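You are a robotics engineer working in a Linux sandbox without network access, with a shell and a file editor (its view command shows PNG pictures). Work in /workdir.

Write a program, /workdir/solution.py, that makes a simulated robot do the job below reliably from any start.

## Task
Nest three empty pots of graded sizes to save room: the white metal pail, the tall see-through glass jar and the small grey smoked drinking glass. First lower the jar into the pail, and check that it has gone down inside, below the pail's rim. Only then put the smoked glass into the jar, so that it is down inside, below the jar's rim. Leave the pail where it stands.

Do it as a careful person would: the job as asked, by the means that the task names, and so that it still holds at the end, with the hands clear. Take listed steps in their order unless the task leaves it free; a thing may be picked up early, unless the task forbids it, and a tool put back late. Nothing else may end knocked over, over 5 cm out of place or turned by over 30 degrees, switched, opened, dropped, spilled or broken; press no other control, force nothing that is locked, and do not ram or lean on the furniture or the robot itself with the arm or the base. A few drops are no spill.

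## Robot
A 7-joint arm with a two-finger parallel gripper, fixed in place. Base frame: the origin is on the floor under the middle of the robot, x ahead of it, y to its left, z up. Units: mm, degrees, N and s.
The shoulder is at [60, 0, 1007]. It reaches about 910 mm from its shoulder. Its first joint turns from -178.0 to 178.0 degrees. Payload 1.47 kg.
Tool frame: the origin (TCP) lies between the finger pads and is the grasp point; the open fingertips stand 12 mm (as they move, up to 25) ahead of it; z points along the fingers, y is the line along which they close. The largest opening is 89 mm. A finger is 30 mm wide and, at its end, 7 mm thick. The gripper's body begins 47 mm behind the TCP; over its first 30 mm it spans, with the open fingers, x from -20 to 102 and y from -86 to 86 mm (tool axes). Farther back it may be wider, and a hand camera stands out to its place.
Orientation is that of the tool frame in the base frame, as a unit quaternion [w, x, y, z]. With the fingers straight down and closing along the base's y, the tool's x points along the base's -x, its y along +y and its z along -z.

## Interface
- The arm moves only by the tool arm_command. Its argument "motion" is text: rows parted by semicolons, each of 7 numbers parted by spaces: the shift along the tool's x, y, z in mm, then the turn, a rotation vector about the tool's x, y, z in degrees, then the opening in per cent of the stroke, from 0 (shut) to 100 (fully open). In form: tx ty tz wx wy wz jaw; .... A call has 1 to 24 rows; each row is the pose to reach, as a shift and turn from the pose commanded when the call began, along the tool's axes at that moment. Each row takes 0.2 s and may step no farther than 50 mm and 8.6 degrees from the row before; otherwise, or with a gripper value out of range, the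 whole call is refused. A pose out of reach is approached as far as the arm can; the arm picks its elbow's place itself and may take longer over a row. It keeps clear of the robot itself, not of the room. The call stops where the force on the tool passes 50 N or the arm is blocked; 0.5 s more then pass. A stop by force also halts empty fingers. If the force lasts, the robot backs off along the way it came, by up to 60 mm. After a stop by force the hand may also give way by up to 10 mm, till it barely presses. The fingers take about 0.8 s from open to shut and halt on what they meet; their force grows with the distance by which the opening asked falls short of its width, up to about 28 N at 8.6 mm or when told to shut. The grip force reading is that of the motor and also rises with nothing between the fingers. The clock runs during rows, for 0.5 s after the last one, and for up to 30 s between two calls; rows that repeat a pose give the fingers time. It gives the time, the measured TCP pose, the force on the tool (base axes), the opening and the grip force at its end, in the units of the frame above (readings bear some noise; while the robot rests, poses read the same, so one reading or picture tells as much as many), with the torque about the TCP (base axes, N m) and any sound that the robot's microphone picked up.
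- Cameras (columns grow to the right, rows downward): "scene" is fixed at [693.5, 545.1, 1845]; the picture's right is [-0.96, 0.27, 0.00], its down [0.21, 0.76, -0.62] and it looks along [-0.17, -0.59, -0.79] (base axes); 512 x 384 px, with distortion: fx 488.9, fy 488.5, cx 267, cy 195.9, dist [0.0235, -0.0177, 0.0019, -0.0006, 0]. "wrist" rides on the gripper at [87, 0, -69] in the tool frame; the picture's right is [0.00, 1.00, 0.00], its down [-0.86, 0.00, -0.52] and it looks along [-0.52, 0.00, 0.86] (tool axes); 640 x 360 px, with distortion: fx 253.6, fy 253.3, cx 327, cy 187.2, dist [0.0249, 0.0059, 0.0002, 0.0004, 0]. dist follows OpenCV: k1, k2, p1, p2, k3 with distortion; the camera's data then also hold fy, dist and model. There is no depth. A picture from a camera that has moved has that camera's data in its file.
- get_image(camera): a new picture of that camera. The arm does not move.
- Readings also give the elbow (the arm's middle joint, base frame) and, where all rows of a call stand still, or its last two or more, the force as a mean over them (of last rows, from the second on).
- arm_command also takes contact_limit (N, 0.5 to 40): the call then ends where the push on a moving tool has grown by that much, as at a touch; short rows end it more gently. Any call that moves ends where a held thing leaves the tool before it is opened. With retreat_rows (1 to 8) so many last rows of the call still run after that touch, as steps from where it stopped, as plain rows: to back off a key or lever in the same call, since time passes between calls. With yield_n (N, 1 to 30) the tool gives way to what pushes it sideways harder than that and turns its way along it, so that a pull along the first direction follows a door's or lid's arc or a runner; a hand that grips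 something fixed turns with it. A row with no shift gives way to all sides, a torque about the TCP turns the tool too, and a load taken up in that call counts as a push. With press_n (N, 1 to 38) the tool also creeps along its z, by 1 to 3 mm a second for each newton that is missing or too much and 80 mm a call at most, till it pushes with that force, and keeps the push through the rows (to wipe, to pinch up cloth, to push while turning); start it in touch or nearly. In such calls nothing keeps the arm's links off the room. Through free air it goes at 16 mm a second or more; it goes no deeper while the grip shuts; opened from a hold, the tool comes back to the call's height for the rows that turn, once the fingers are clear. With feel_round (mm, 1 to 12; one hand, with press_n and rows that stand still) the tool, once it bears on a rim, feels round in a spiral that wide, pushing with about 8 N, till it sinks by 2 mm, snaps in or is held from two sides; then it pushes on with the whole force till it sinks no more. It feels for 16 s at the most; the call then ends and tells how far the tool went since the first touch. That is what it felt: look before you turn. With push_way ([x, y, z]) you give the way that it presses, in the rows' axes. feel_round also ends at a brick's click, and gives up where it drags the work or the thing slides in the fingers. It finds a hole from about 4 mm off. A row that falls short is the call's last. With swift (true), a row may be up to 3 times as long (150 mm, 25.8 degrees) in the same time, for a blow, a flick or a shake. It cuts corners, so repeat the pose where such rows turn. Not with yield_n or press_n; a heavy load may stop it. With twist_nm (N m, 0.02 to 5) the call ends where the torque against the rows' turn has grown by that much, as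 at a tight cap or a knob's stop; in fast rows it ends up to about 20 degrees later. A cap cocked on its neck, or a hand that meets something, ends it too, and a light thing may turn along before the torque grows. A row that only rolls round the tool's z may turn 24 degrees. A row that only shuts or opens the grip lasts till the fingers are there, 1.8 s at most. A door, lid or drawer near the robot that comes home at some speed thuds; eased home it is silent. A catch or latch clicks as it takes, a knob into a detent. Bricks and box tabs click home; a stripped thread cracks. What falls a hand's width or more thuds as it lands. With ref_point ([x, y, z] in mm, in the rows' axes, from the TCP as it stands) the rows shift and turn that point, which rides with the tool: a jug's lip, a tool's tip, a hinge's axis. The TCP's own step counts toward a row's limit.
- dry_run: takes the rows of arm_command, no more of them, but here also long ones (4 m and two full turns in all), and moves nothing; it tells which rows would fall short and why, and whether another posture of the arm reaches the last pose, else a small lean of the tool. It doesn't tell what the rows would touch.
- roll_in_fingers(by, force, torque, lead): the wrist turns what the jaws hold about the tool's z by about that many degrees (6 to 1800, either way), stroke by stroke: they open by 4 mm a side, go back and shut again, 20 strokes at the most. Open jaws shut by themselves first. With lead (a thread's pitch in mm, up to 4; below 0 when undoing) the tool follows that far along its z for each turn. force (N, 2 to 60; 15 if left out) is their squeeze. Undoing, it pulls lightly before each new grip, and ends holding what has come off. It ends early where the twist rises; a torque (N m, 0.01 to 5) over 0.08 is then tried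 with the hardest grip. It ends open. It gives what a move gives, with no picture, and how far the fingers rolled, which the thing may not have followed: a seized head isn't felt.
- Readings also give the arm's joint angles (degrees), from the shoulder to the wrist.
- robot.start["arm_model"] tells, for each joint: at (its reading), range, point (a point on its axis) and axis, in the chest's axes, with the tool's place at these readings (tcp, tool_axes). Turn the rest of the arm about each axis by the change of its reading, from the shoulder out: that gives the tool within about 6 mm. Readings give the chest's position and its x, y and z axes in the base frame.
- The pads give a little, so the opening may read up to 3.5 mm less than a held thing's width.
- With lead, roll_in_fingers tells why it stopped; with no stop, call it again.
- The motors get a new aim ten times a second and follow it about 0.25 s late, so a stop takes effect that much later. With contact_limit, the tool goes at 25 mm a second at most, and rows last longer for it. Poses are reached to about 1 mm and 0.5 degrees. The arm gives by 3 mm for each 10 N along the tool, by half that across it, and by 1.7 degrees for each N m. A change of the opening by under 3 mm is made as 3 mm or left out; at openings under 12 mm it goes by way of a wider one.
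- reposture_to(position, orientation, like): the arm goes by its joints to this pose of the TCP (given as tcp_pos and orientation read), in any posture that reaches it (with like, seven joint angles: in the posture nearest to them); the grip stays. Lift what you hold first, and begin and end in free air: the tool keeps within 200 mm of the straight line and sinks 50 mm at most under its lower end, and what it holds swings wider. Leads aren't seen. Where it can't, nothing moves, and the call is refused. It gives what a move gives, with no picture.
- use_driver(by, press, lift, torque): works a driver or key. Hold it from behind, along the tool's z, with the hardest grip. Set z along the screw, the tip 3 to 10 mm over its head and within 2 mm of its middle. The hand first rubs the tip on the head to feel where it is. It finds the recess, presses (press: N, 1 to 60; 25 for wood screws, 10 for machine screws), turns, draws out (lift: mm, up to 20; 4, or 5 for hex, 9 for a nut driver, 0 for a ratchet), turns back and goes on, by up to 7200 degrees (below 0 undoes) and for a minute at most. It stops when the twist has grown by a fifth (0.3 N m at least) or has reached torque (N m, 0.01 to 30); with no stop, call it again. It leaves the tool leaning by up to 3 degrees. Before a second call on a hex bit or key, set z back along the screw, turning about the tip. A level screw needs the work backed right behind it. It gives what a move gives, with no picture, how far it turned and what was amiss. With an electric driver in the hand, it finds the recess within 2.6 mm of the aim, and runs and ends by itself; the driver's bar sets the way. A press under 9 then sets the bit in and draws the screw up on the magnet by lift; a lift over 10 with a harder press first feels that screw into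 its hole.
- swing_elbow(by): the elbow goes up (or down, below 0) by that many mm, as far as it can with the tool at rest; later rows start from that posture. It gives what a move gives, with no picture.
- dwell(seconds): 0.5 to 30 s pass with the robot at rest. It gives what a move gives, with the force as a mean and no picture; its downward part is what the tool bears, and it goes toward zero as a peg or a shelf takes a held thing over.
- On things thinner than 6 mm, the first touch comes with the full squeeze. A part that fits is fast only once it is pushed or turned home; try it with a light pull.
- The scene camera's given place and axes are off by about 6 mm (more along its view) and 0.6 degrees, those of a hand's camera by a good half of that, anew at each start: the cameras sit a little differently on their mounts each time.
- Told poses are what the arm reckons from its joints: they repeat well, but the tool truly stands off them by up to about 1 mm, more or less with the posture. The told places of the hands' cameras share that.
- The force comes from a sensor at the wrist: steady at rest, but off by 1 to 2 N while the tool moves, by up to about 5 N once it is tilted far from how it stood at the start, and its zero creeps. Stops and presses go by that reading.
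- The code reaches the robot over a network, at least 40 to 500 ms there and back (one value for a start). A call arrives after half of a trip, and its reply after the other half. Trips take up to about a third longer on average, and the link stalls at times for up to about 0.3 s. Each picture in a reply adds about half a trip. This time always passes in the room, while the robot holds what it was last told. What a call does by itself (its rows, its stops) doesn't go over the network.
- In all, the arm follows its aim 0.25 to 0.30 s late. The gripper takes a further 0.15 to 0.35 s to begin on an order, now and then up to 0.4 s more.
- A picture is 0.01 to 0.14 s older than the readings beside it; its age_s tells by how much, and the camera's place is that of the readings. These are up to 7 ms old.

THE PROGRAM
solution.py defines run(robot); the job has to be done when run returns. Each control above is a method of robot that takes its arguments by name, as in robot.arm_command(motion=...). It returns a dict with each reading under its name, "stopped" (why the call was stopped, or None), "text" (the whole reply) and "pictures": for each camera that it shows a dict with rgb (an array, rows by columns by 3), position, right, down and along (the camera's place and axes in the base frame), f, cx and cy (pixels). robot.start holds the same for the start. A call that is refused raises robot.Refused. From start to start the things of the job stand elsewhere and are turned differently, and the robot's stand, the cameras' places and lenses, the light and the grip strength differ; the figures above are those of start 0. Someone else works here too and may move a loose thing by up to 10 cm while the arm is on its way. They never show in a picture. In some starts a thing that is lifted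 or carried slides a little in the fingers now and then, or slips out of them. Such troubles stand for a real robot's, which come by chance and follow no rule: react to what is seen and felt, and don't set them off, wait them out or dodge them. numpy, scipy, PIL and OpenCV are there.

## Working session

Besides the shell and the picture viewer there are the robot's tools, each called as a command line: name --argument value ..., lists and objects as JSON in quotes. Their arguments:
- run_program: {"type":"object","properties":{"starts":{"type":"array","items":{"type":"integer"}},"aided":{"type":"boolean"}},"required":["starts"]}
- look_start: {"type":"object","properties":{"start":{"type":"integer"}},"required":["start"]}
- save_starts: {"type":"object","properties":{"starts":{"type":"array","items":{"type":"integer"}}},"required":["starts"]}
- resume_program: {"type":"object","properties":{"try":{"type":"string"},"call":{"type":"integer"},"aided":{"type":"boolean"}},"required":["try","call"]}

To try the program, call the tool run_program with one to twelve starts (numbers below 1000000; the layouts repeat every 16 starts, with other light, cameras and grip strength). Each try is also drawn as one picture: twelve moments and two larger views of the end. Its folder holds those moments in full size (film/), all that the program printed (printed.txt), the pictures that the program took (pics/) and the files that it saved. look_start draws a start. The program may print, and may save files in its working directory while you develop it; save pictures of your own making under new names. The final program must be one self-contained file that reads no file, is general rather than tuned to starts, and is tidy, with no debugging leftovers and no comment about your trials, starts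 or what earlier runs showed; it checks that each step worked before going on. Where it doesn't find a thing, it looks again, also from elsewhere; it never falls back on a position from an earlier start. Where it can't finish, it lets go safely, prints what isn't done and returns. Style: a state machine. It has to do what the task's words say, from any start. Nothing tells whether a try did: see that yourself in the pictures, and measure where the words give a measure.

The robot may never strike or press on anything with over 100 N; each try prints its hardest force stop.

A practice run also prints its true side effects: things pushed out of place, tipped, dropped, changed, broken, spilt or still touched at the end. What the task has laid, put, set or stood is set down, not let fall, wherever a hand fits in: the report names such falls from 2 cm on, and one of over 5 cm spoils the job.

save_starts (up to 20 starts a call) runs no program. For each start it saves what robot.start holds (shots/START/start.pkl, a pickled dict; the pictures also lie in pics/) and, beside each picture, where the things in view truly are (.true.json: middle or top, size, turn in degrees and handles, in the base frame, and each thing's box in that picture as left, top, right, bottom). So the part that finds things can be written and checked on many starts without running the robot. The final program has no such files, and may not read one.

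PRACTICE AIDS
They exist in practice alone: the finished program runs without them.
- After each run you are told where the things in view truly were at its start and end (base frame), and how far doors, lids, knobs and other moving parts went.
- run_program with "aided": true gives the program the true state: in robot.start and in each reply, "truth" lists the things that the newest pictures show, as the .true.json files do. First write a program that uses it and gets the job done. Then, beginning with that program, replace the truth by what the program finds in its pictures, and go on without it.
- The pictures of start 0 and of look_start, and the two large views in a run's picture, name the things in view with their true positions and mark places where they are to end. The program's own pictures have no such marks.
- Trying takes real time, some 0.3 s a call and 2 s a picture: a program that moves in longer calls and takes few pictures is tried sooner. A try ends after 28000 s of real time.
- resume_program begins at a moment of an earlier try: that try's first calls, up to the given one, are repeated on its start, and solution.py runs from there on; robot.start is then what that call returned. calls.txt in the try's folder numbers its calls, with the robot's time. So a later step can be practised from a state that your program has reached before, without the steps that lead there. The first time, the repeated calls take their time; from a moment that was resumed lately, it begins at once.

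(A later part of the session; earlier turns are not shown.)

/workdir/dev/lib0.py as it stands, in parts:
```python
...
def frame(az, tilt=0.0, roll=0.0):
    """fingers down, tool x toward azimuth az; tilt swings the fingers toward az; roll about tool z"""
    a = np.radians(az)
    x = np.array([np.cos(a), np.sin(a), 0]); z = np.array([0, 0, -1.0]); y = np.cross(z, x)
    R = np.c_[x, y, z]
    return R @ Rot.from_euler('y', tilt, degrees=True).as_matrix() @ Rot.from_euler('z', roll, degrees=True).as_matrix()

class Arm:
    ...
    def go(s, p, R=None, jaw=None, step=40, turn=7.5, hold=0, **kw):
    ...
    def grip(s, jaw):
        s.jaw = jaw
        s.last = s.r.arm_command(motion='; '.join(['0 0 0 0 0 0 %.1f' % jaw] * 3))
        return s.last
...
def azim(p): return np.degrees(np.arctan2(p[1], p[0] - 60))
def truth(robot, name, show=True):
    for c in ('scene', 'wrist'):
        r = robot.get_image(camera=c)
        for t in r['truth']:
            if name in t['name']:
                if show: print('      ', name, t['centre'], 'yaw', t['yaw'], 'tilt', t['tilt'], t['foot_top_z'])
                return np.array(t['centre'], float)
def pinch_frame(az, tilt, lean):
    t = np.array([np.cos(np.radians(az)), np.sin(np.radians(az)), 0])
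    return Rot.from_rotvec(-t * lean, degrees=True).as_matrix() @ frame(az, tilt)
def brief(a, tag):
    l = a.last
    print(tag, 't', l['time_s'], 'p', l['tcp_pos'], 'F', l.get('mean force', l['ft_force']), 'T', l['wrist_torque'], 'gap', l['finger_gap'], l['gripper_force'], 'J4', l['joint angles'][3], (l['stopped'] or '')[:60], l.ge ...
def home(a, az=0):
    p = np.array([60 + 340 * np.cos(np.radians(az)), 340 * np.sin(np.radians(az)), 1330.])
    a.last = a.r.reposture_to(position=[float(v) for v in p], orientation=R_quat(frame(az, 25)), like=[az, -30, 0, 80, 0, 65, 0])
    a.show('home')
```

run_program --starts '[30]' --aided true

```text
start 30: the program ran to its end; ended at 180 s after 148 calls; force stops 0; side effects: none; picture: runs/006_start30/film.png
truly, at the start (base frame, mm): tall glass jar middle [587.0, -126.0, 1013.0], turned -81.0 degrees; detergent pail middle [564.0, 141.0, 1028.0], turned 64.0 degrees; smoked glass middle [800.0, -260.0, 961.0], turned 138.0 degrees
truly, at the end (base frame, mm): tall glass jar middle [580.0, -228.0, 1013.0], turned -44.0 degrees; detergent pail middle [564.0, 141.0, 1028.0], turned 64.0 degrees; smoked glass middle [800.0, -260.0, 961.0], turned 138.0 degrees
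truly, parts that move: green soap dispenser pump slides from 0 (shut) to 13 (open) mm: -0 at the start, -0 to -0 on the way, -0 at the end
249.2, 1128.7] F [0.3, 0.6, 0.62] T [-0.03, 0.08, -0.03] gap 0.0 18.2 J4 117.1 stopped in row 6: the held thing left the tool; the commande 
       jar [600.0, -210.0, 1013.0] yaw -51.0 tilt 0 [927.0, 1099.0]
tilt t 146.4 p [578.6, -248.2, 1128.0] F [0.36, 0.33, 0.55] T [0.0, 0.08, -0.05] gap 0.0 18.2 J4 132.4  
       jar [600.0, -210.0, 1013.0] yaw -51.0 tilt 0 [927.0, 1099.0]
back t 149.2 p [577.4, -247.9, 1128.0] F [0.36, 0.42, 0.36] T [-0.02, 0.07, -0.03] gap 0.0 18.5 J4 117.5  
       jar [600.0, -210.0, 1013.0] yaw -51.0 tilt 0 [927.0, 1099.0]
down t 151.4 p [577.9, -247.9, 1115.2] F [0.2, 0.5, 0.4] T [-0.03, 0.06, -0.04] gap 0.0 18.4 J4 119.2 stopped in row 5: the force on the tool changed by as much a 
       jar [599.0, -214.0, 1013.0] yaw -50.0 tilt 0 [927.0, 1099.0]
open t 153.6 p [578.2, -247.8, 1115.6] F [0.46, 1.03, 0.75] T [-0.04, 0.04, -0.03] gap 35.6 0.0 J4 119.2  
===== 40 8 42
       jar [593.0, -231.0, 1013.0] yaw -50.0 tilt 0 [927.0, 1099.0]
       jar [593.0, -231.0, 1013.0] yaw -50.0 tilt 0 [927.0, 1099.0]
       jar [593.0, -231.0, 1013.0] yaw -50.0 tilt 0 [927.0, 1099.0]
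at t 161.9 p [559.1, -269.3, 1082.5] F [0.1, 0.5, 1.2] T [-0.01, 0.09, -0.03] gap 36.0 0.1 J4 124.8 stopped in row 3: the force on the tool changed by as much a 
shut t 163.8 p [559.1, -269.2, 1083.1] F [0.49, 0.44, 1.35] T [-0.14, -0.1, -0.01] gap 16.0 22.2 J4 124.8  
       jar [579.0, -228.0, 1013.0] yaw -44.0 tilt 0 [927.0, 1099.0]
lift t 165.6 p [559.2, -268.7, 1089.9] F [0.27, 0.36, -4.47] T [-0.23, 0.13, -0.04] gap 16.0 21.4 J4 124.0  
       jar [580.0, -227.0, 1020.0] yaw -44.0 tilt 0 [934.0, 1106.0]
lift t 167.7 p [558.3, -269.5, 1116.8] F [0.2, 0.27, -4.38] T [-0.21, 0.12, -0.02] gap 16.0 21.8 J4 120.8  
       jar [580.0, -228.0, 1047.0] yaw -44.0 tilt 1 [960.0, 1134.0]
tilt t 170.7 p [559.5, -268.8, 1115.5] F [0.24, 0.45, -4.19] T [-0.15, 0.22, -0.05] gap 16.0 22.1 J4 134.2  
       jar [599.0, -236.0, 1050.0] yaw -45.0 tilt 18 [946.0, 1154.0]
back t 173.5 p [559.1, -269.3, 1116.4] F [0.18, 0.5, -4.34] T [-0.21, 0.14, -0.03] gap 16.0 21.9 J4 121.1  
       jar [580.0, -228.0, 1047.0] yaw -44.0 tilt 1 [960.0, 1134.0]
down t 176.3 p [557.7, -269.3, 1083.0] F [0.6, 0.4, -2.2] T [-0.21, 0.11, -0.02] gap 16.0 21.7 J4 125.0 stopped in row 9: the force on the tool changed by as much a 
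       jar [578.0, -228.0, 1013.0] yaw -44.0 tilt 0 [927.0, 1099.0]
open t 178.5 p [558.4, -268.6, 1083.2] F [0.38, 0.46, -0.4] T [-0.05, 0.07, -0.05] gap 35.6 0.0 J4 124.9
```

```bash
cd /workdir && cut -c1-200 runs/006_start30/printed.txt | awk '/^       jar/{printf "%s\n", $0; next} {printf "%s\n", $0}' | python3 -c "
import sys,re
out=[]
for l in sys.stdin:
    l=l.rstrip()
    if l.startswith('       jar'):
        if out and not out[-1].startswith('==') and '|' not in out[-1]: out[-1]+=' |'+l[10:]
    else: out.append(re.sub(r' t [\d.]+','',l))
print('\n'.join(out))"
```

```text
home p [400.4, 0.3, 1330.4] F [0.1, 0.2, 0.2] T [-0.02, 0.04, 0.0] gap 88.8 0.1 q [0.2, -29.0, 0.0, 90.2, -0.2, 93.6, -0.1] stop None
===== 25 0 20
at p [565.6, -168.3, 1101.5] F [0.0, 0.4, 0.3] T [-0.04, 0.01, -0.01] gap 36.0 0.0 J4 112.9
shut p [566.1, -169.3, 1101.8] F [0.01, 0.34, 0.31] T [-0.02, 0.02, -0.01] gap 0.0 17.9 J4 112.7 | [633.0, -210.0, 1013.0] yaw -81.0 tilt 0 [927.0, 1099.0]
lift p [566.6, -167.7, 1116.5] F [-0.05, 0.38, 0.17] T [-0.04, 0.0, -0.01] gap 0.0 17.0 J4 110.4 | [633.0, -210.0, 1013.0] yaw -81.0 tilt 0 [927.0, 1099.0]
lift p [565.1, -168.7, 1141.7] F [0.18, 0.37, 0.22] T [-0.06, 0.02, -0.02] gap 0.0 18.0 J4 106.3 | [633.0, -210.0, 1013.0] yaw -81.0 tilt 0 [927.0, 1099.0]
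tilt p [566.1, -167.8, 1141.6] F [0.22, 0.38, 0.41] T [-0.02, 0.05, -0.03] gap 0.0 17.2 J4 125.7 | [633.0, -210.0, 1013.0] yaw -81.0 tilt 0 [927.0, 1099.0]
back p [566.0, -168.1, 1142.1] F [0.1, 0.28, 0.05] T [-0.04, 0.01, -0.02] gap 0.0 17.9 J4 105.9 | [633.0, -210.0, 1013.0] yaw -81.0 tilt 0 [927.0, 1099.0]
down p [566.4, -169.2, 1098.0] F [0.1, 0.3, 0.4] T [-0.03, 0.02, -0.01] gap 0.0 17.8 J4 113.6 | [633.0, -210.0, 1013.0] yaw -81.0 tilt 0 [927.0, 1099.0]
open p [566.4, -169.1, 1098.1] F [0.05, 0.41, 0.39] T [-0.04, 0.04, -0.01] gap 36.0 0.2 J4 113.6
===== 25 0 30
at p [606.6, -251.1, 1091.8] F [0.1, 0.3, 0.3] T [-0.03, 0.04, -0.01] gap 36.0 0.0 J4 99.6
shut p [606.4, -251.2, 1093.2] F [0.14, 0.42, 1.75] T [-0.23, 0.08, -0.02] gap 12.8 21.6 J4 99.6 | [628.0, -210.0, 1013.0] yaw -75.0 tilt 1 [927.0, 1100.0]
lift p [607.3, -251.6, 1104.7] F [0.26, 0.43, -4.24] T [-0.24, 0.12, -0.02] gap 12.8 22.2 J4 96.9 | [629.0, -209.0, 1025.0] yaw -75.0 tilt 1 [938.0, 1113.0]
lift p [606.9, -251.6, 1132.2] F [0.06, 0.47, -4.19] T [-0.25, 0.1, -0.02] gap 12.8 21.9 J4 92.6 | [629.0, -209.0, 1053.0] yaw -75.0 tilt 1 [965.0, 1141.0]
tilt p [606.6, -252.0, 1131.3] F [0.11, 0.48, -4.06] T [-0.15, 0.26, -0.02] gap 12.8 21.8 J4 114.2 | [651.0, -218.0, 1057.0] yaw -76.0 tilt 18 [952.0, 1163.0]
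back p [606.4, -250.6, 1132.4] F [0.15, 0.44, -4.28] T [-0.23, 0.14, -0.02] gap 12.8 21.9 J4 92.9 | [628.0, -208.0, 1053.0] yaw -74.0 tilt 1 [965.0, 1140.0]
down p [607.5, -251.7, 1093.4] F [0.3, 0.3, -1.6] T [-0.21, 0.08, 0.0] gap 12.8 22.7 J4 99.0 stopped in row 9: the force on the tool changed by as much a | [629.0, -210.0, 1014.0] yaw -75.0 tilt 1 [927.0, 1101.0]
open p [607.6, -251.8, 1093.3] F [0.24, 0.26, -0.16] T [-0.01, 0.06, 0.0] gap 35.6 0.0 J4 99.0
===== 25 0 42
at p [602.3, -253.1, 1079.1] F [0.4, 0.5, 0.3] T [-0.05, 0.08, -0.02] gap 35.6 0.2 J4 102.0
shut p [602.2, -253.0, 1080.0] F [0.16, 0.17, 0.57] T [-0.35, 0.23, -0.04] gap 15.6 21.5 J4 101.9 | [621.0, -207.0, 1014.0] yaw -66.0 tilt 2 [926.0, 1103.0]
lift p [602.6, -252.3, 1094.3] F [0.23, 0.53, -4.33] T [-0.27, 0.15, -0.03] gap 14.8 21.9 J4 99.9 | [624.0, -203.0, 1032.0] yaw -66.0 tilt 5 [939.0, 1124.0]
lift p [602.6, -252.6, 1119.3] F [0.25, 0.54, -4.12] T [-0.28, 0.14, -0.03] gap 14.8 22.8 J4 96.2 | [625.0, -204.0, 1057.0] yaw -67.0 tilt 5 [964.0, 1150.0]
tilt p [602.0, -252.6, 1120.1] F [0.45, 0.28, -3.98] T [-0.2, 0.25, -0.03] gap 14.4 22.2 J4 116.1 | [641.0, -210.0, 1061.0] yaw -67.0 tilt 19 [955.0, 1167.0]
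back p [602.6, -251.8, 1119.5] F [0.09, 0.42, -3.96] T [-0.26, 0.16, -0.02] gap 14.4 21.9 J4 96.3 | [625.0, -203.0, 1058.0] yaw -67.0 tilt 6 [964.0, 1151.0]
down p [601.9, -252.8, 1079.1] F [0.3, 0.2, -2.0] T [-0.26, 0.18, -0.01] gap 14.4 22.1 J4 102.1 stopped in row 9: the force on the tool changed by as much a | [623.0, -203.0, 1018.0] yaw -66.0 tilt 6 [924.0, 1112.0]
open p [602.3, -252.2, 1079.3] F [0.38, 0.33, -0.18] T [-0.04, 0.07, -0.02] gap 36.0 0.0 J4 102.1
===== 25 12 42
at p [596.2, -247.6, 1079.0] F [0.4, 0.1, 0.4] T [0.0, 0.08, 0.0] gap 36.0 0.0 J4 104.9
shut p [596.1, -247.5, 1079.5] F [0.6, 0.36, 0.66] T [0.28, 0.0, -0.02] gap 13.2 21.2 J4 104.8 | [613.0, -204.0, 1013.0] yaw -60.0 tilt 0 [927.0, 1100.0]
lift p [596.8, -247.2, 1093.4] F [0.38, 0.18, -4.4] T [-0.16, 0.14, 0.0] gap 12.0 22.1 J4 103.2 | [612.0, -208.0, 1025.0] yaw -58.0 tilt 4 [933.0, 1116.0]
lift p [597.3, -247.9, 1119.2] F [0.21, 0.3, -4.25] T [-0.22, 0.11, -0.02] gap 12.0 21.4 J4 98.7 | [612.0, -208.0, 1051.0] yaw -58.0 tilt 3 [960.0, 1142.0]
tilt p [596.3, -247.2, 1119.0] F [0.41, 0.21, -4.31] T [-0.14, 0.21, -0.02] gap 12.0 21.8 J4 117.9 | [631.0, -214.0, 1054.0] yaw -60.0 tilt 19 [949.0, 1160.0]
back p [597.0, -248.0, 1119.5] F [0.34, 0.25, -4.12] T [-0.19, 0.13, -0.01] gap 12.0 21.9 J4 98.8 | [612.0, -208.0, 1051.0] yaw -58.0 tilt 3 [961.0, 1142.0]
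down p [596.3, -247.5, 1083.9] F [0.3, 0.1, -3.3] T [-0.13, 0.12, -0.01] gap 12.0 21.8 J4 104.4 stopped in row 9: the force on the tool changed by as much a | [612.0, -208.0, 1016.0] yaw -59.0 tilt 3 [925.0, 1106.0]
open p [596.4, -247.2, 1083.9] F [0.28, 0.17, -0.76] T [-0.04, 0.04, -0.01] gap 35.6 0.1 J4 104.4
===== 25 6 30
at p [586.9, -248.2, 1091.0] F [0.5, 0.2, 0.3] T [-0.01, 0.09, 0.0] gap 35.6 0.1 J4 104.8
shut p [586.6, -248.3, 1091.4] F [0.35, 0.13, 0.86] T [0.16, 0.04, 0.02] gap 12.0 22.0 J4 104.7 | [606.0, -207.0, 1013.0] yaw -51.0 tilt 0 [927.0, 1099.0]
lift p [587.7, -248.3, 1105.9] F [0.26, 0.34, -4.11] T [-0.21, 0.16, -0.02] gap 12.0 22.2 J4 102.2 | [607.0, -209.0, 1027.0] yaw -51.0 tilt 1 [939.0, 1114.0]
lift p [586.7, -248.3, 1131.9] F [0.37, 0.4, -4.09] T [-0.21, 0.13, -0.01] gap 12.0 22.2 J4 97.7 | [606.0, -208.0, 1053.0] yaw -51.0 tilt 1 [966.0, 1140.0]
tilt p [587.1, -247.8, 1131.5] F [0.46, 0.34, -4.17] T [-0.16, 0.27, -0.06] gap 10.8 21.6 J4 118.2 | [633.0, -220.0, 1057.0] yaw -56.0 tilt 21 [949.0, 1164.0]
back p [586.7, -247.9, 1131.2] F [0.19, 0.22, -4.37] T [-0.17, 0.15, 0.01] gap 10.8 22.3 J4 98.8 | [611.0, -211.0, 1050.0] yaw -53.0 tilt 4 [960.0, 1141.0]
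down p [587.2, -247.9, 1096.6] F [0.2, 0.4, -2.5] T [-0.05, 0.19, -0.02] gap 10.8 22.0 J4 103.3 stopped in row 9: the force on the tool changed by as much a | [610.0, -211.0, 1016.0] yaw -53.0 tilt 3 [926.0, 1105.0]
open p [587.3, -248.1, 1096.6] F [0.28, 0.22, -0.51] T [-0.01, 0.05, 0.0] gap 35.6 0.0 J4 103.3
===== 40 0 30
at p [577.5, -247.9, 1089.6] F [1.0, 0.5, 1.6] T [0.03, 0.08, -0.03] gap 35.6 0.9 J4 122.5
shut p [577.0, -248.9, 1089.1] F [0.15, 0.47, 2.43] T [-0.29, 0.17, -0.03] gap 16.4 22.0 J4 122.6 | [598.0, -206.0, 1014.0] yaw -50.0 tilt 1 [926.0, 1101.0]
lift p [578.9, -247.3, 1102.2] F [0.23, 0.32, -3.98] T [-0.22, 0.12, -0.01] gap 14.0 22.0 J4 120.2 | [601.0, -201.0, 1029.0] yaw -50.0 tilt 5 [937.0, 1122.0]
lift p [578.3, -249.2, 1128.7] F [0.3, 0.6, 0.62] T [-0.03, 0.08, -0.03] gap 0.0 18.2 J4 117.1 stopped in row 6: the held thing left the tool; the commande | [600.0, -210.0, 1013.0] yaw -51.0 tilt 0 [927.0, 1099.0]
tilt p [578.6, -248.2, 1128.0] F [0.36, 0.33, 0.55] T [0.0, 0.08, -0.05] gap 0.0 18.2 J4 132.4 | [600.0, -210.0, 1013.0] yaw -51.0 tilt 0 [927.0, 1099.0]
back p [577.4, -247.9, 1128.0] F [0.36, 0.42, 0.36] T [-0.02, 0.07, -0.03] gap 0.0 18.5 J4 117.5 | [600.0, -210.0, 1013.0] yaw -51.0 tilt 0 [927.0, 1099.0]
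down p [577.9, -247.9, 1115.2] F [0.2, 0.5, 0.4] T [-0.03, 0.06, -0.04] gap 0.0 18.4 J4 119.2 stopped in row 5: the force on the tool changed by as much a | [599.0, -214.0, 1013.0] yaw -50.0 tilt 0 [927.0, 1099.0]
open p [578.2, -247.8, 1115.6] F [0.46, 1.03, 0.75] T [-0.04, 0.04, -0.03] gap 35.6 0.0 J4 119.2
===== 40 8 42
at p [559.1, -269.3, 1082.5] F [0.1, 0.5, 1.2] T [-0.01, 0.09, -0.03] gap 36.0 0.1 J4 124.8 stopped in row 3: the force on the tool changed by as much a
shut p [559.1, -269.2, 1083.1] F [0.49, 0.44, 1.35] T [-0.14, -0.1, -0.01] gap 16.0 22.2 J4 124.8 | [579.0, -228.0, 1013.0] yaw -44.0 tilt 0 [927.0, 1099.0]
lift p [559.2, -268.7, 1089.9] F [0.27, 0.36, -4.47] T [-0.23, 0.13, -0.04] gap 16.0 21.4 J4 124.0 | [580.0, -227.0, 1020.0] yaw -44.0 tilt 0 [934.0, 1106.0]
lift p [558.3, -269.5, 1116.8] F [0.2, 0.27, -4.38] T [-0.21, 0.12, -0.02] gap 16.0 21.8 J4 120.8 | [580.0, -228.0, 1047.0] yaw -44.0 tilt 1 [960.0, 1134.0]
tilt p [559.5, -268.8, 1115.5] F [0.24, 0.45, -4.19] T [-0.15, 0.22, -0.05] gap 16.0 22.1 J4 134.2 | [599.0, -236.0, 1050.0] yaw -45.0 tilt 18 [946.0, 1154.0]
back p [559.1, -269.3, 1116.4] F [0.18, 0.5, -4.34] T [-0.21, 0.14, -0.03] gap 16.0 21.9 J4 121.1 | [580.0, -228.0, 1047.0] yaw -44.0 tilt 1 [960.0, 1134.0]
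down p [557.7, -269.3, 1083.0] F [0.6, 0.4, -2.2] T [-0.21, 0.11, -0.02] gap 16.0 21.7 J4 125.0 stopped in row 9: the force on the tool changed by as much a | [578.0, -228.0, 1013.0] yaw -44.0 tilt 0 [927.0, 1099.0]
open p [558.4, -268.6, 1083.2] F [0.38, 0.46, -0.4] T [-0.05, 0.07, -0.05] gap 35.6 0.0 J4 124.9
```

```bash
cd /workdir && cat > dev/e5.py <<'E'
def pick(a, name, top, rr, depth, tilt, lean, jaw):
    robot = a.r
    for k in range(4):
        c = truth(robot, name)
        R = pinch_frame(azim(c), tilt, lean); y = frame(azim(c))[:, 1]
        tip = c + y * rr; tip[2] = top - depth
        p = tip - R @ np.array([0, 0, 25.])
        up = p.copy(); up[2] = max(a.p[2], 1200) if k == 0 else p[2] + depth + 40
        if k == 0: up[2] = 1200
        a.go(up, R, jaw=jaw)
        a.go(p + Z * (depth + 12), R, jaw=jaw)
        if np.linalg.norm(truth(robot, name) - c) > 3: a.go(a.p + Z * 30); continue
        a.go(p, R, contact_limit=5); brief(a, 'at')
        if np.linalg.norm(truth(robot, name) - c) > 5: a.go(a.p + Z * (depth + 40)); continue
        a.grip(0); brief(a, 'shut'); truth(robot, name)
        a.go(p + Z * 40, R, step=10, hold=3); brief(a, 'lift'); c2 = truth(robot, name); robot.get_image(camera='wrist')
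        if a.last['finger_gap'] > 0.5: return c2
        a.go(a.p + Z * 40, jaw=jaw)

def run(robot):
    a = Arm(robot)
    home(a)
    c = pick(a, 'jar', 1099, 47.5, 36, 25, 3, 40)
    off = a.R.T @ (c - a.p)
    pail = truth(robot, 'pail')
    p = a.p; p[2] += 1228 - c[2]
    a.go(p, step=25); brief(a, 'up'); truth(robot, 'jar')
    R = pinch_frame(azim(pail), 25, 3)
    q = pail.copy(); q[2] = 1228
    a.go(q - R @ off, R, step=25); brief(a, 'over'); truth(robot, 'jar'); robot.get_image(camera='wrist')
    q[2] = 1030
    a.go(q - R @ off, R, step=20); brief(a, 'down'); truth(robot, 'jar')
    q[2] = 1005
    a.go(q - R @ off, R, step=4, contact_limit=3); brief(a, 'touch'); truth(robot, 'jar')
    a.grip(35); brief(a, 'open')
    a.go(a.p + Z * 100); brief(a, 'up'); j = truth(robot, 'jar'); robot.get_image(camera='wrist')
    tg = 8
    c = pick(a, 'smoked', 995, 31, 10, tg, 0, 22)
    off = a.R.T @ (c - a.p); print('off', off)
    p = a.p; p[2] += 1180 - c[2]; p[:2] *= 0.85
    a.go(p, step=25); brief(a, 'up')
    R = frame(azim(j), tg); y = R[:, 1]
    q = j - y * 4; q[2] = 1180
    a.go(q - R @ off, R, step=25); brief(a, 'over'); truth(robot, 'smoked'); robot.get_image(camera='wrist')
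    q[2] = 1075
    a.go(q - R @ off, R, step=10, contact_limit=3); brief(a, 'in'); truth(robot, 'smoked'); truth(robot, 'jar'); robot.get_image(camera='wrist')
E
cat dev/lib0.py dev/e5.py > solution.py
```

```text
(no output)
```

run_program --starts '[20]' --aided true

```text
start 20: the program ran to its end; ended at 64 s after 50 calls; force stops 0; side effects: button glass is still touched; picture: runs/007_start20/film.png
truly, at the start (base frame, mm): tall glass jar middle [557.0, 13.0, 1013.0], turned -156.0 degrees; detergent pail middle [456.0, 342.0, 1028.0], turned -77.0 degrees; smoked glass middle [726.0, -42.0, 961.0], turned 44.0 degrees
truly, at the end (base frame, mm): tall glass jar middle [466.0, 339.0, 1015.0], turned -118.0 degrees; detergent pail middle [457.0, 334.0, 1028.0], turned -74.0 degrees; smoked glass middle [467.0, 343.0, 1072.0], turned 101.0 degrees; cream hinged tin lid middle [749.0, 610.0, 988.0], turned to -0.0 degrees (shut 0.0, open 105.0); yellow duster middle [533.0, 688.0, 926.0], its own corners [[414.0, 769.0, 926.0], [450.0, 575.0, 926.0], [645.0, 610.0, 926.0], [610.0, 804.0, 926.0]], 100% lying open; cream hinged tin middle [750.0, 610.0, 955.0], turned -90.0 degrees
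truly, parts that move: green soap dispenser pump slides from 0 (shut) to 13 (open) mm: -0 at the start, -0 to -0 on the way, -0 at the end; cream hinged tin lid turns from 0 (shut) to 105 (open) degrees: -0 at the start, -0 to -0 on the way, -0 at the end; pink soap dispenser pump slides from 0 (shut) to 13 (open) mm: -0 at the start, -0 to -0 on the way, -0 at the end; sink tap lever turns from 0 (shut) to 28 (open) degrees: -0 at the start, -0 to -0 on the way, -0 at the end; sink tap spout turns from -60 (shut) to 60 (open) degrees: 0 at the start, 0 to 0 on the way, 0 at the end
      jar [551.0, 16.0, 1054.0] yaw -149.0 tilt 4 [963.0, 1145.0]
       pail [456.0, 342.0, 1028.0] yaw -77.0 tilt 0 [925.0, 1130.0]
up t 17.8 p [548.2, -33.7, 1298.3] F [0.3, 0.2, -4.8] T [-0.28, 0.0, -0.04] gap 12.0 22.0 J4 77.4  
       jar [552.0, 17.0, 1229.0] yaw -150.0 tilt 4 [1138.0, 1320.0]
over t 21.7 p [484.0, 301.4, 1298.5] F [-0.1, 0.2, -4.6] T [-0.22, -0.12, -0.05] gap 11.1 22.1 J4 70.5  
       jar [462.0, 344.0, 1225.0] yaw -111.0 tilt 5 [1132.0, 1317.0]
down t 25.0 p [484.1, 301.7, 1101.8] F [-0.7, 0.9, -1.5] T [-0.39, -0.13, -0.1] gap 11.1 21.5 J4 115.8  
       jar [463.0, 345.0, 1028.0] yaw -111.0 tilt 5 [935.0, 1120.0]
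touch t 26.5 p [484.2, 301.4, 1101.7] F [-0.9, 1.4, -1.3] T [-0.38, -0.12, -0.08] gap 11.1 22.1 J4 115.5 stopped in row 2: the force on the tool changed by as much a 
       jar [463.0, 344.0, 1028.0] yaw -112.0 tilt 5 [936.0, 1120.0]
open t 28.6 p [484.2, 302.3, 1103.5] F [-0.77, 2.19, 0.32] T [-0.15, -0.03, -0.06] gap 30.4 0.0 J4 115.4  
up t 29.9 p [484.9, 300.1, 1201.4] F [0.3, 0.4, -0.2] T [-0.05, 0.03, -0.05] gap 31.3 0.1 J4 96.9  
       jar [466.0, 339.0, 1015.0] yaw -118.0 tilt 0 [929.0, 1101.0]
       smoked [726.0, -42.0, 961.0] yaw 44.0 tilt 0 [927.0, 995.0]
       smoked [696.0, -126.0, 961.0] yaw 44.0 tilt 0 [927.0, 995.0]
       smoked [696.0, -126.0, 961.0] yaw 44.0 tilt 0 [927.0, 995.0]
       smoked [696.0, -126.0, 961.0] yaw 44.0 tilt 0 [927.0, 995.0]
at t 45.3 p [686.6, -156.3, 1008.2] F [0.2, 0.2, 0.0] T [-0.03, 0.04, 0.0] gap 19.1 0.1 J4 74.5  
       smoked [696.0, -126.0, 961.0] yaw 44.0 tilt 0 [927.0, 995.0]
shut t 47.4 p [686.6, -156.3, 1009.3] F [0.36, 0.14, 0.36] T [0.04, -0.05, -0.03] gap 8.4 22.2 J4 74.0  
       smoked [697.0, -129.0, 961.0] yaw 42.0 tilt 0 [927.0, 996.0]
lift t 50.0 p [686.7, -155.2, 1049.0] F [0.19, 0.09, -0.97] T [-0.03, 0.05, 0.0] gap 8.4 21.8 J4 65.8  
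       smoked [696.0, -128.0, 1000.0] yaw 42.0 tilt 1 [965.0, 1036.0]
off [ -2.75377531 -28.43224275  49.10554239]
up t 53.2 p [583.6, -131.4, 1228.0] F [0.2, -0.3, -1.5] T [0.02, 0.04, 0.01] gap 7.1 22.2 J4 52.3  
over t 57.7 p [479.4, 317.9, 1229.6] F [0.2, 0.2, -1.1] T [-0.04, 0.02, -0.02] gap 6.7 22.0 J4 58.6  
       smoked [468.0, 343.0, 1178.0] yaw 102.0 tilt 7 [1139.0, 1216.0]
in t 63.3 p [478.4, 317.5, 1123.1] F [0.3, 0.0, -1.0] T [-0.04, 0.03, -0.01] gap 6.7 21.5 J4 89.4  
       smoked [467.0, 343.0, 1072.0] yaw 101.0 tilt 7 [1034.0, 1110.0]
       jar [466.0, 339.0, 1015.0] yaw -118.0 tilt 0 [929.0, 1101.0]
```

```bash
cd /workdir && cut -c1-200 runs/007_start20/printed.txt | head -24; tail -3 runs/007_start20/calls.txt
```

```text
home t 3.8 p [400.6, 0.0, 1329.8] F [0.2, 0.2, 0.0] T [-0.04, 0.02, -0.03] gap 88.8 0.0 q [1.8, -28.9, -0.8, 90.1, -0.9, 93.9, 0.7] stop None
       jar [557.0, 13.0, 1013.0] yaw -156.0 tilt 0 [927.0, 1099.0]
       jar [557.0, 13.0, 1013.0] yaw -156.0 tilt 0 [927.0, 1099.0]
at t 10.0 p [547.7, -33.8, 1085.0] F [0.1, 0.1, 0.1] T [-0.02, 0.01, -0.02] gap 35.3 0.1 J4 124.1  
       jar [557.0, 13.0, 1013.0] yaw -156.0 tilt 0 [927.0, 1099.0]
shut t 12.2 p [547.3, -33.9, 1086.1] F [0.17, -0.34, 1.34] T [-0.33, 0.05, -0.02] gap 12.4 21.8 J4 124.0  
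       jar [551.0, 14.0, 1015.0] yaw -149.0 tilt 2 [926.0, 1104.0]
lift t 14.7 p [547.5, -34.2, 1124.2] F [0.09, 0.26, -4.26] T [-0.26, 0.02, -0.04] gap 12.4 21.5 J4 117.6  
       jar [551.0, 16.0, 1054.0] yaw -149.0 tilt 4 [963.0, 1145.0]
       pail [456.0, 342.0, 1028.0] yaw -77.0 tilt 0 [925.0, 1130.0]
up t 17.8 p [548.2, -33.7, 1298.3] F [0.3, 0.2, -4.8] T [-0.28, 0.0, -0.04] gap 12.0 22.0 J4 77.4  
       jar [552.0, 17.0, 1229.0] yaw -150.0 tilt 4 [1138.0, 1320.0]
over t 21.7 p [484.0, 301.4, 1298.5] F [-0.1, 0.2, -4.6] T [-0.22, -0.12, -0.05] gap 11.1 22.1 J4 70.5  
       jar [462.0, 344.0, 1225.0] yaw -111.0 tilt 5 [1132.0, 1317.0]
down t 25.0 p [484.1, 301.7, 1101.8] F [-0.7, 0.9, -1.5] T [-0.39, -0.13, -0.1] gap 11.1 21.5 J4 115.8  
       jar [463.0, 345.0, 1028.0] yaw -111.0 tilt 5 [935.0, 1120.0]
touch t 26.5 p [484.2, 301.4, 1101.7] F [-0.9, 1.4, -1.3] T [-0.38, -0.12, -0.08] gap 11.1 22.1 J4 115.5 stopped in row 2: the force on the tool changed by as much a 
       jar [463.0, 344.0, 1028.0] yaw -112.0 tilt 5 [936.0, 1120.0]
open t 28.6 p [484.2, 302.3, 1103.5] F [-0.77, 2.19, 0.32] T [-0.15, -0.03, -0.06] gap 30.4 0.0 J4 115.4  
up t 29.9 p [484.9, 300.1, 1201.4] F [0.3, 0.4, -0.2] T [-0.05, 0.03, -0.05] gap 31.3 0.1 J4 96.9  
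       jar [466.0, 339.0, 1015.0] yaw -118.0 tilt 0 [929.0, 1101.0]
       smoked [726.0, -42.0, 961.0] yaw 44.0 tilt 0 [927.0, 995.0]
       smoked [696.0, -126.0, 961.0] yaw 44.0 tilt 0 [927.0, 995.0]
       smoked [696.0, -126.0, 961.0] yaw 44.0 tilt 0 [927.0, 995.0]
48 63.5 s get_image
49 63.8 s get_image
50 64.1 s get_image
```

```bash
cd /workdir && cat > dev/e6.py <<'E'
def run(robot):
    a = Arm(robot); a.jaw = 0
    R = a.R; y = R[:, 1]
    p = a.p
    for k in range(12):
        p = p - Z * 6 - y * (1.5 if k < 9 else 0)
        a.go(p, R, step=2, contact_limit=4, hold=2); brief(a, 'd%d' % k)
        r = robot.get_image(camera='scene')
        print('     ', [(t['name'][-5:], t['centre'], t['tilt']) for t in r['truth']][:3])
        if a.last['stopped']: break
    robot.get_image(camera='wrist')
    a.grip(16); brief(a, 'open'); print(a.last['text']); truth(robot, 'smoked')
    a.go(a.p + Z * 150); brief(a, 'up'); truth(robot, 'smoked'); robot.get_image(camera='wrist')
E
cat dev/lib0.py dev/e6.py > solution.py
```

```text
(no output)
```

resume_program --try "007_start20" --call 50 --aided true

```text
start 20: the program crashed; ended at 67 s after 2 calls; force stops 0; side effects: button glass is still touched; picture: runs/008_start20/film.png
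truly, at the start (base frame, mm): tall glass jar middle [557.0, 13.0, 1013.0], turned -156.0 degrees; detergent pail middle [456.0, 342.0, 1028.0], turned -77.0 degrees; smoked glass middle [726.0, -42.0, 961.0], turned 44.0 degrees
truly, at the end (base frame, mm): tall glass jar middle [466.0, 339.0, 1015.0], turned -118.0 degrees; detergent pail middle [457.0, 334.0, 1028.0], turned -74.0 degrees; smoked glass middle [466.0, 344.0, 1066.0], turned 101.0 degrees; cream hinged tin lid middle [749.0, 610.0, 988.0], turned to -0.0 degrees (shut 0.0, open 105.0); yellow duster middle [533.0, 688.0, 926.0], its own corners [[414.0, 769.0, 926.0], [450.0, 575.0, 926.0], [645.0, 610.0, 926.0], [610.0, 804.0, 926.0]], 100% lying open; cream hinged tin middle [750.0, 610.0, 955.0], turned -90.0 degrees
truly, parts that move: green soap dispenser pump slides from 0 (shut) to 13 (open) mm: -0 at the start, -0 to -0 on the way, -0 at the end; cream hinged tin lid turns from 0 (shut) to 105 (open) degrees: -0 at the start, -0 to -0 on the way, -0 at the end; pink soap dispenser pump slides from 0 (shut) to 13 (open) mm: -0 at the start, -0 to -0 on the way, -0 at the end; sink tap lever turns from 0 (shut) to 28 (open) degrees: -0 at the start, -0 to -0 on the way, -0 at the end; sink tap spout turns from -60 (shut) to 60 (open) degrees: 0 at the start, 0 to 0 on the way, 0 at the end
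d0 t 66.2 p [477.7, 318.6, 1117.5] F [0.36, 0.1, -1.21] T [-0.05, 0.04, -0.01] gap 6.7 22.5 J4 90.6  
Traceback (most recent call last):
  File "solution.py", line 70, in run
    print('     ', [(t['name'][-5:], t['centre'], t['tilt']) for t in r['truth']][:3])
                                                  ~^^^^^^^^
KeyError: 'tilt'
```

```bash
cd /workdir && sed -i "s/print('     ', \[(t\['name'\]\[-5:\], t\['centre'\], t\['tilt'\]) for t in r\['truth'\]\]\[:3\])/print('     ', [(t['name'][-5:], t['centre'], t.get('tilt')) for t in r['truth'] if t['name'] in ('tall glass jar', 'smoked glass', 'detergent pail')])/" dev/e6.py && cat dev/lib0.py dev/e6.py > solution.py
```

```text
(no output)
```

resume_program --try "007_start20" --call 50 --aided true

```text
start 20: the program ran to its end; ended at 90 s after 26 calls; force stops 0; side effects: none; picture: runs/009_start20/film.png
truly, at the start (base frame, mm): tall glass jar middle [557.0, 13.0, 1013.0], turned -156.0 degrees; detergent pail middle [456.0, 342.0, 1028.0], turned -77.0 degrees; smoked glass middle [726.0, -42.0, 961.0], turned 44.0 degrees
truly, at the end (base frame, mm): tall glass jar middle [467.0, 336.0, 1015.0], turned -117.0 degrees; detergent pail middle [457.0, 334.0, 1028.0], turned -74.0 degrees; smoked glass middle [482.0, 334.0, 967.0], turned 102.0 degrees
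truly, parts that move: cream hinged tin lid turns from 0 (shut) to 105 (open) degrees: -0 at the start, -0 to -0 on the way, -0 at the end
], 0), (' pail', [457.0, 334.0, 1028.0], 0), ('glass', [464.0, 346.0, 1054.0], 7)]
d3 t 72.9 p [474.4, 322.5, 1098.6] F [0.17, 0.1, -1.04] T [-0.04, 0.01, -0.01] gap 6.7 22.1 J4 94.3  
      [('s jar', [465.0, 340.0, 1015.0], 0), (' pail', [457.0, 334.0, 1028.0], 0), ('glass', [463.0, 348.0, 1047.0], 7)]
d4 t 75.0 p [474.1, 323.2, 1093.8] F [0.24, 0.08, -0.97] T [0.0, 0.03, 0.0] gap 6.7 21.9 J4 95.1  
      [('s jar', [465.0, 340.0, 1015.0], 0), (' pail', [457.0, 334.0, 1028.0], 0), ('glass', [463.0, 349.0, 1042.0], 7)]
d5 t 77.2 p [472.9, 324.3, 1086.9] F [0.34, 0.01, -1.01] T [-0.03, 0.05, -0.01] gap 6.7 21.8 J4 96.5  
      [('s jar', [465.0, 340.0, 1015.0], 0), (' pail', [457.0, 334.0, 1028.0], 0), ('glass', [461.0, 350.0, 1036.0], 7)]
d6 t 79.3 p [472.4, 326.2, 1081.3] F [0.34, 0.1, -0.99] T [-0.05, 0.04, -0.01] gap 6.7 22.2 J4 97.3  
      [('s jar', [465.0, 340.0, 1015.0], 0), (' pail', [457.0, 334.0, 1028.0], 0), ('glass', [461.0, 351.0, 1030.0], 7)]
d7 t 81.5 p [471.0, 327.0, 1075.2] F [0.38, 0.01, -0.96] T [-0.03, 0.06, -0.01] gap 6.7 22.1 J4 98.5  
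      [('s jar', [465.0, 340.0, 1015.0], 0), (' pail', [457.0, 334.0, 1028.0], 0), ('glass', [459.0, 352.0, 1024.0], 7)]
d8 t 83.8 p [469.6, 328.0, 1070.8] F [-0.09, 0.97, 2.19] T [-0.18, -0.02, -0.01] gap 6.7 22.0 J4 99.3  
      [('s jar', [465.0, 339.0, 1015.0], 0), (' pail', [457.0, 334.0, 1028.0], 0), ('glass', [458.0, 353.0, 1019.0], 7)]
d9 t 85.4 p [469.8, 328.0, 1070.9] F [0.7, 0.9, 0.8] T [-0.11, 0.03, 0.0] gap 6.7 21.7 J4 99.2 stopped in row 3: the force on the tool changed by as much a 
      [('s jar', [465.0, 339.0, 1015.0], 0), (' pail', [457.0, 334.0, 1028.0], 0), ('glass', [458.0, 353.0, 1019.0], 7)]
open t 87.8 p [469.6, 328.1, 1071.3] F [0.05, 0.77, 0.64] T [-0.08, 0.01, -0.01] gap 14.1 0.2 J4 99.1  
time_s: 87.8
tcp_pos: [469.6, 328.1, 1071.3]
orientation: [-0.019, 0.938, 0.34, 0.066]
ft_force: [0.0, 1.3, 1.2]
mean force: [0.05, 0.77, 0.64]
wrist_torque: [-0.08, 0.01, -0.01]
finger_gap: 14.1
gripper_force: 0.2
joint angles: [19.3, 2.5, 20.1, 99.1, -1.4, 70.6, -0.2]
elbow: [113.1, 38.0, 1298.0]
joints allow a turn about the tool's z of: [170.0, -170.0]
chest position: [-0.2, -0.0, 1006.9]
chest axes: [[1.0, 0.0, 0.0], [0.0, 1.0, 0.0], [0.0, 0.0, 1.0]]
       smoked [482.0, 334.0, 967.0] yaw 102.0 tilt 0 [933.0, 1001.0]
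up t 89.6 p [469.9, 327.4, 1219.9] F [0.2, -0.1, -0.1] T [0.02, 0.02, 0.0] gap 14.5 0.2 J4 62.5  
       smoked [482.0, 334.0, 967.0] yaw 102.0 tilt 0 [933.0, 1001.0]
```

```bash
cd /workdir && cat > dev/e7.py <<'E'
def run(robot):
    a = Arm(robot); a.jaw = 0
    a.go(a.p - Z * 10, step=5)
    a.grip(16); brief(a, 'open'); print(a.last['text']); truth(robot, 'smoked')
    a.go(a.p + Z * 150); brief(a, 'up'); truth(robot, 'smoked'); robot.get_image(camera='wrist')
E
cat dev/lib0.py dev/e7.py > solution.py
python3 - <<'E'
import cv2,numpy as np,glob
fs=sorted(glob.glob('runs/007_start20/pics/*wrist.png'))[1:]+sorted(glob.glob('runs/009_start20/pics/*wrist.png'))[-2:]
print(fs)
ims=[cv2.imread(f) for f in fs]
while len(ims)%3: ims.append(ims[0]*0)
cv2.imwrite('dev/v/a.png',np.vstack([np.hstack(ims[i:i+3]) for i in range(0,len(ims),3)]))
E
```

```text
['runs/007_start20/pics/012_wrist.png', 'runs/007_start20/pics/018_wrist.png', 'runs/007_start20/pics/026_wrist.png', 'runs/007_start20/pics/043_wrist.png', 'runs/007_start20/pics/048_wrist.png', 'runs/007_start20/pics/053_wrist.png', 'runs/009_start20/pics/084_wrist.png', 'runs/009_start20/pics/089_wrist.png']
```

resume_program --try "007_start20" --call 50 --aided true

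```text
start 20: the program ran to its end; ended at 70 s after 6 calls; force stops 0; side effects: none; picture: runs/010_start20/film.png
truly, at the start (base frame, mm): tall glass jar middle [557.0, 13.0, 1013.0], turned -156.0 degrees; detergent pail middle [456.0, 342.0, 1028.0], turned -77.0 degrees; smoked glass middle [726.0, -42.0, 961.0], turned 44.0 degrees
truly, at the end (base frame, mm): tall glass jar middle [468.0, 338.0, 1015.0], turned -118.0 degrees; detergent pail middle [457.0, 334.0, 1028.0], turned -74.0 degrees; smoked glass middle [484.0, 331.0, 967.0], turned 102.0 degrees
truly, parts that move: cream hinged tin lid turns from 0 (shut) to 105 (open) degrees: -0 at the start, -0 to -0 on the way, -0 at the end
open t 67.1 p [478.0, 317.5, 1113.9] F [0.26, 0.03, -0.38] T [-0.01, 0.04, -0.01] gap 14.5 0.0 J4 91.5  
time_s: 67.1
tcp_pos: [478.0, 317.5, 1113.9]
orientation: [-0.026, 0.938, 0.34, 0.066]
ft_force: [0.3, 0.0, -0.1]
mean force: [0.26, 0.03, -0.38]
wrist_torque: [-0.01, 0.04, -0.01]
finger_gap: 14.5
gripper_force: 0.0
joint angles: [18.3, 3.1, 19.3, 91.5, -0.4, 77.4, -2.3]
elbow: [116.8, 36.9, 1297.1]
joints allow a turn about the tool's z of: [170.0, -170.0]
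chest position: [-0.2, -0.0, 1006.9]
chest axes: [[1.0, 0.0, 0.0], [0.0, 1.0, 0.0], [0.0, 0.0, 1.0]]
       smoked [484.0, 331.0, 967.0] yaw 102.0 tilt 0 [933.0, 1001.0]
up t 69.1 p [478.1, 317.5, 1263.9] F [0.1, 0.2, 0.0] T [-0.04, 0.02, -0.01] gap 14.5 0.1 J4 38.9  
       smoked [484.0, 331.0, 967.0] yaw 102.0 tilt 0 [933.0, 1001.0]
```

View /workdir/dev/v/a.png

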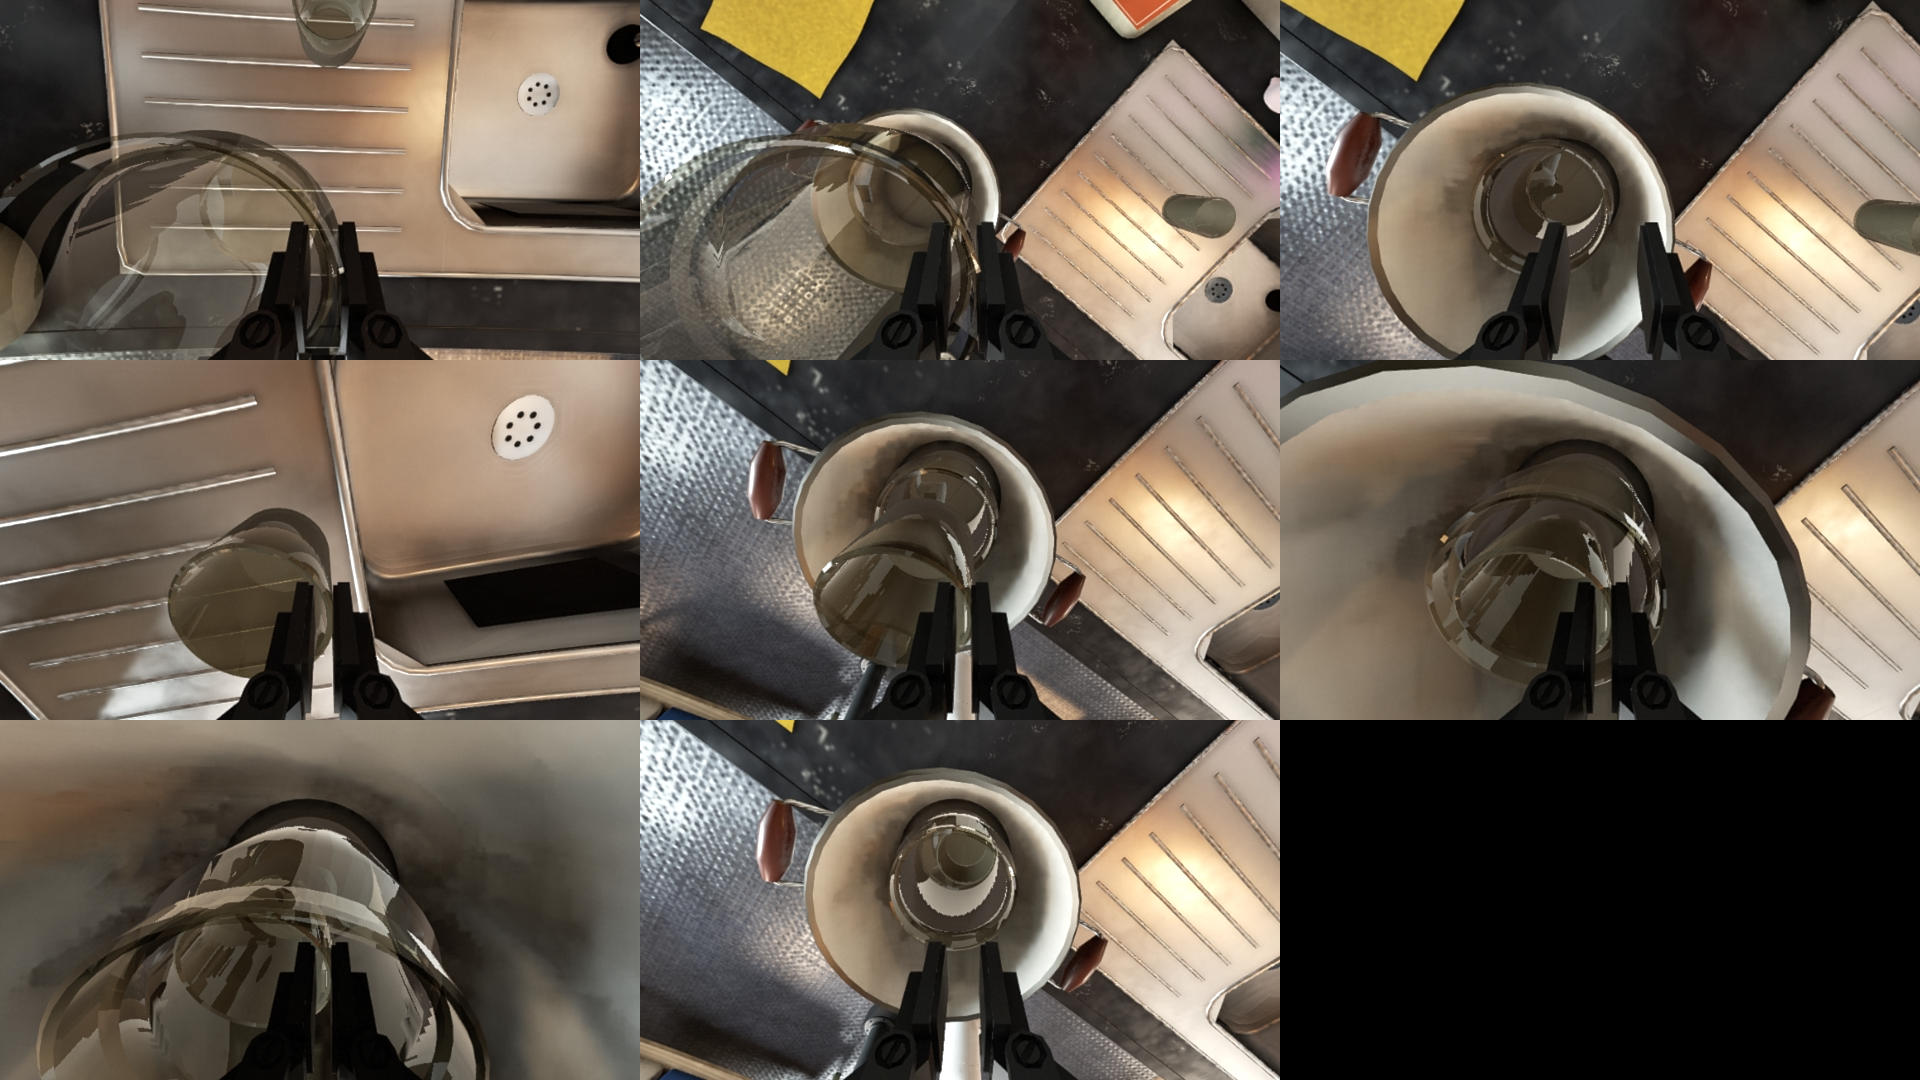

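```bash
cd /workdir && cat > dev/e8.py <<'E'
def cycle(a, name, top, rr, tilt, lean, depth, jaw, level, side=1):
    robot = a.r
    print('=====', name, tilt, lean, depth)
    while True:
        c = truth(robot, name, False)
        R = pinch_frame(azim(c), tilt, lean * side); y = frame(azim(c))[:, 1] * side; z = R[:, 2]
        w = c + y * rr; w[2] = top - level
        p = w + z * ((depth - level) / -z[2] - 24.5)
        back = p - z * (depth + 20) / -z[2]
        if np.linalg.norm(a.p - back) > 120: a.go([back[0], back[1], 1190], R, jaw=jaw)
        a.go(back, R, jaw=jaw)
        if np.linalg.norm(truth(robot, name, False) - c) < 4: break
        a.go(a.p + Z * 40)
    a.go(p, R, contact_limit=5)
    if a.last['stopped']: brief(a, 'at')
    def rep(tag):
        r = robot.get_image(camera='scene')
        t = [t for t in r['truth'] if name in t['name']]
        if not t: t = [t for t in robot.get_image(camera='wrist')['truth'] if name in t['name']]
        t = t[0]; l = a.last
        Rl = a.R @ R.T @ frame(azim(c))
        print('  ', tag, 'gap', l['finger_gap'], l['gripper_force'], 'F', np.round(Rl.T @ l.get('mean force', l['ft_force']), 1), 'T', np.round(Rl.T @ l['wrist_torque'], 2), 'off', np.round(Rl.T @ (np.array(t['centre']) - a.p) - frame(azim(c)).T @ (c - p), 1), 'tilt', t['tilt'], (l['stopped'] or '')[:50])
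    a.grip(0); rep('shut')
    a.go(p + Z * 45, R, step=10, hold=3); rep('lift')
    R2 = Rot.from_rotvec(frame(azim(c))[:, 1] * 18, degrees=True).as_matrix() @ R
    a.go(p + Z * 45, R2, turn=4, hold=10)
    a.go(p + Z * 45, R, turn=4, hold=3); rep('back')
    a.go(p - Z * 3, R, step=8, contact_limit=3 if name == 'jar' else 2)
    a.grip(jaw)
    a.go(a.p - z * 70)

def run(robot):
    a = Arm(robot); home(a)
    for tilt, lean, depth in [(25, 0, 30), (25, 3, 36), (25, 6, 36), (25, 6, 42), (25, 9, 42), (25, 9, 48), (35, 3, 36), (35, 6, 42), (35, 9, 42), (45, 6, 40), (15, 7, 42)]:
        cycle(a, 'jar', 1099, 46.5, tilt, lean, depth, 36, 16)
E
cat dev/lib0.py dev/e8.py > solution.py
```

```text
(no output)
```

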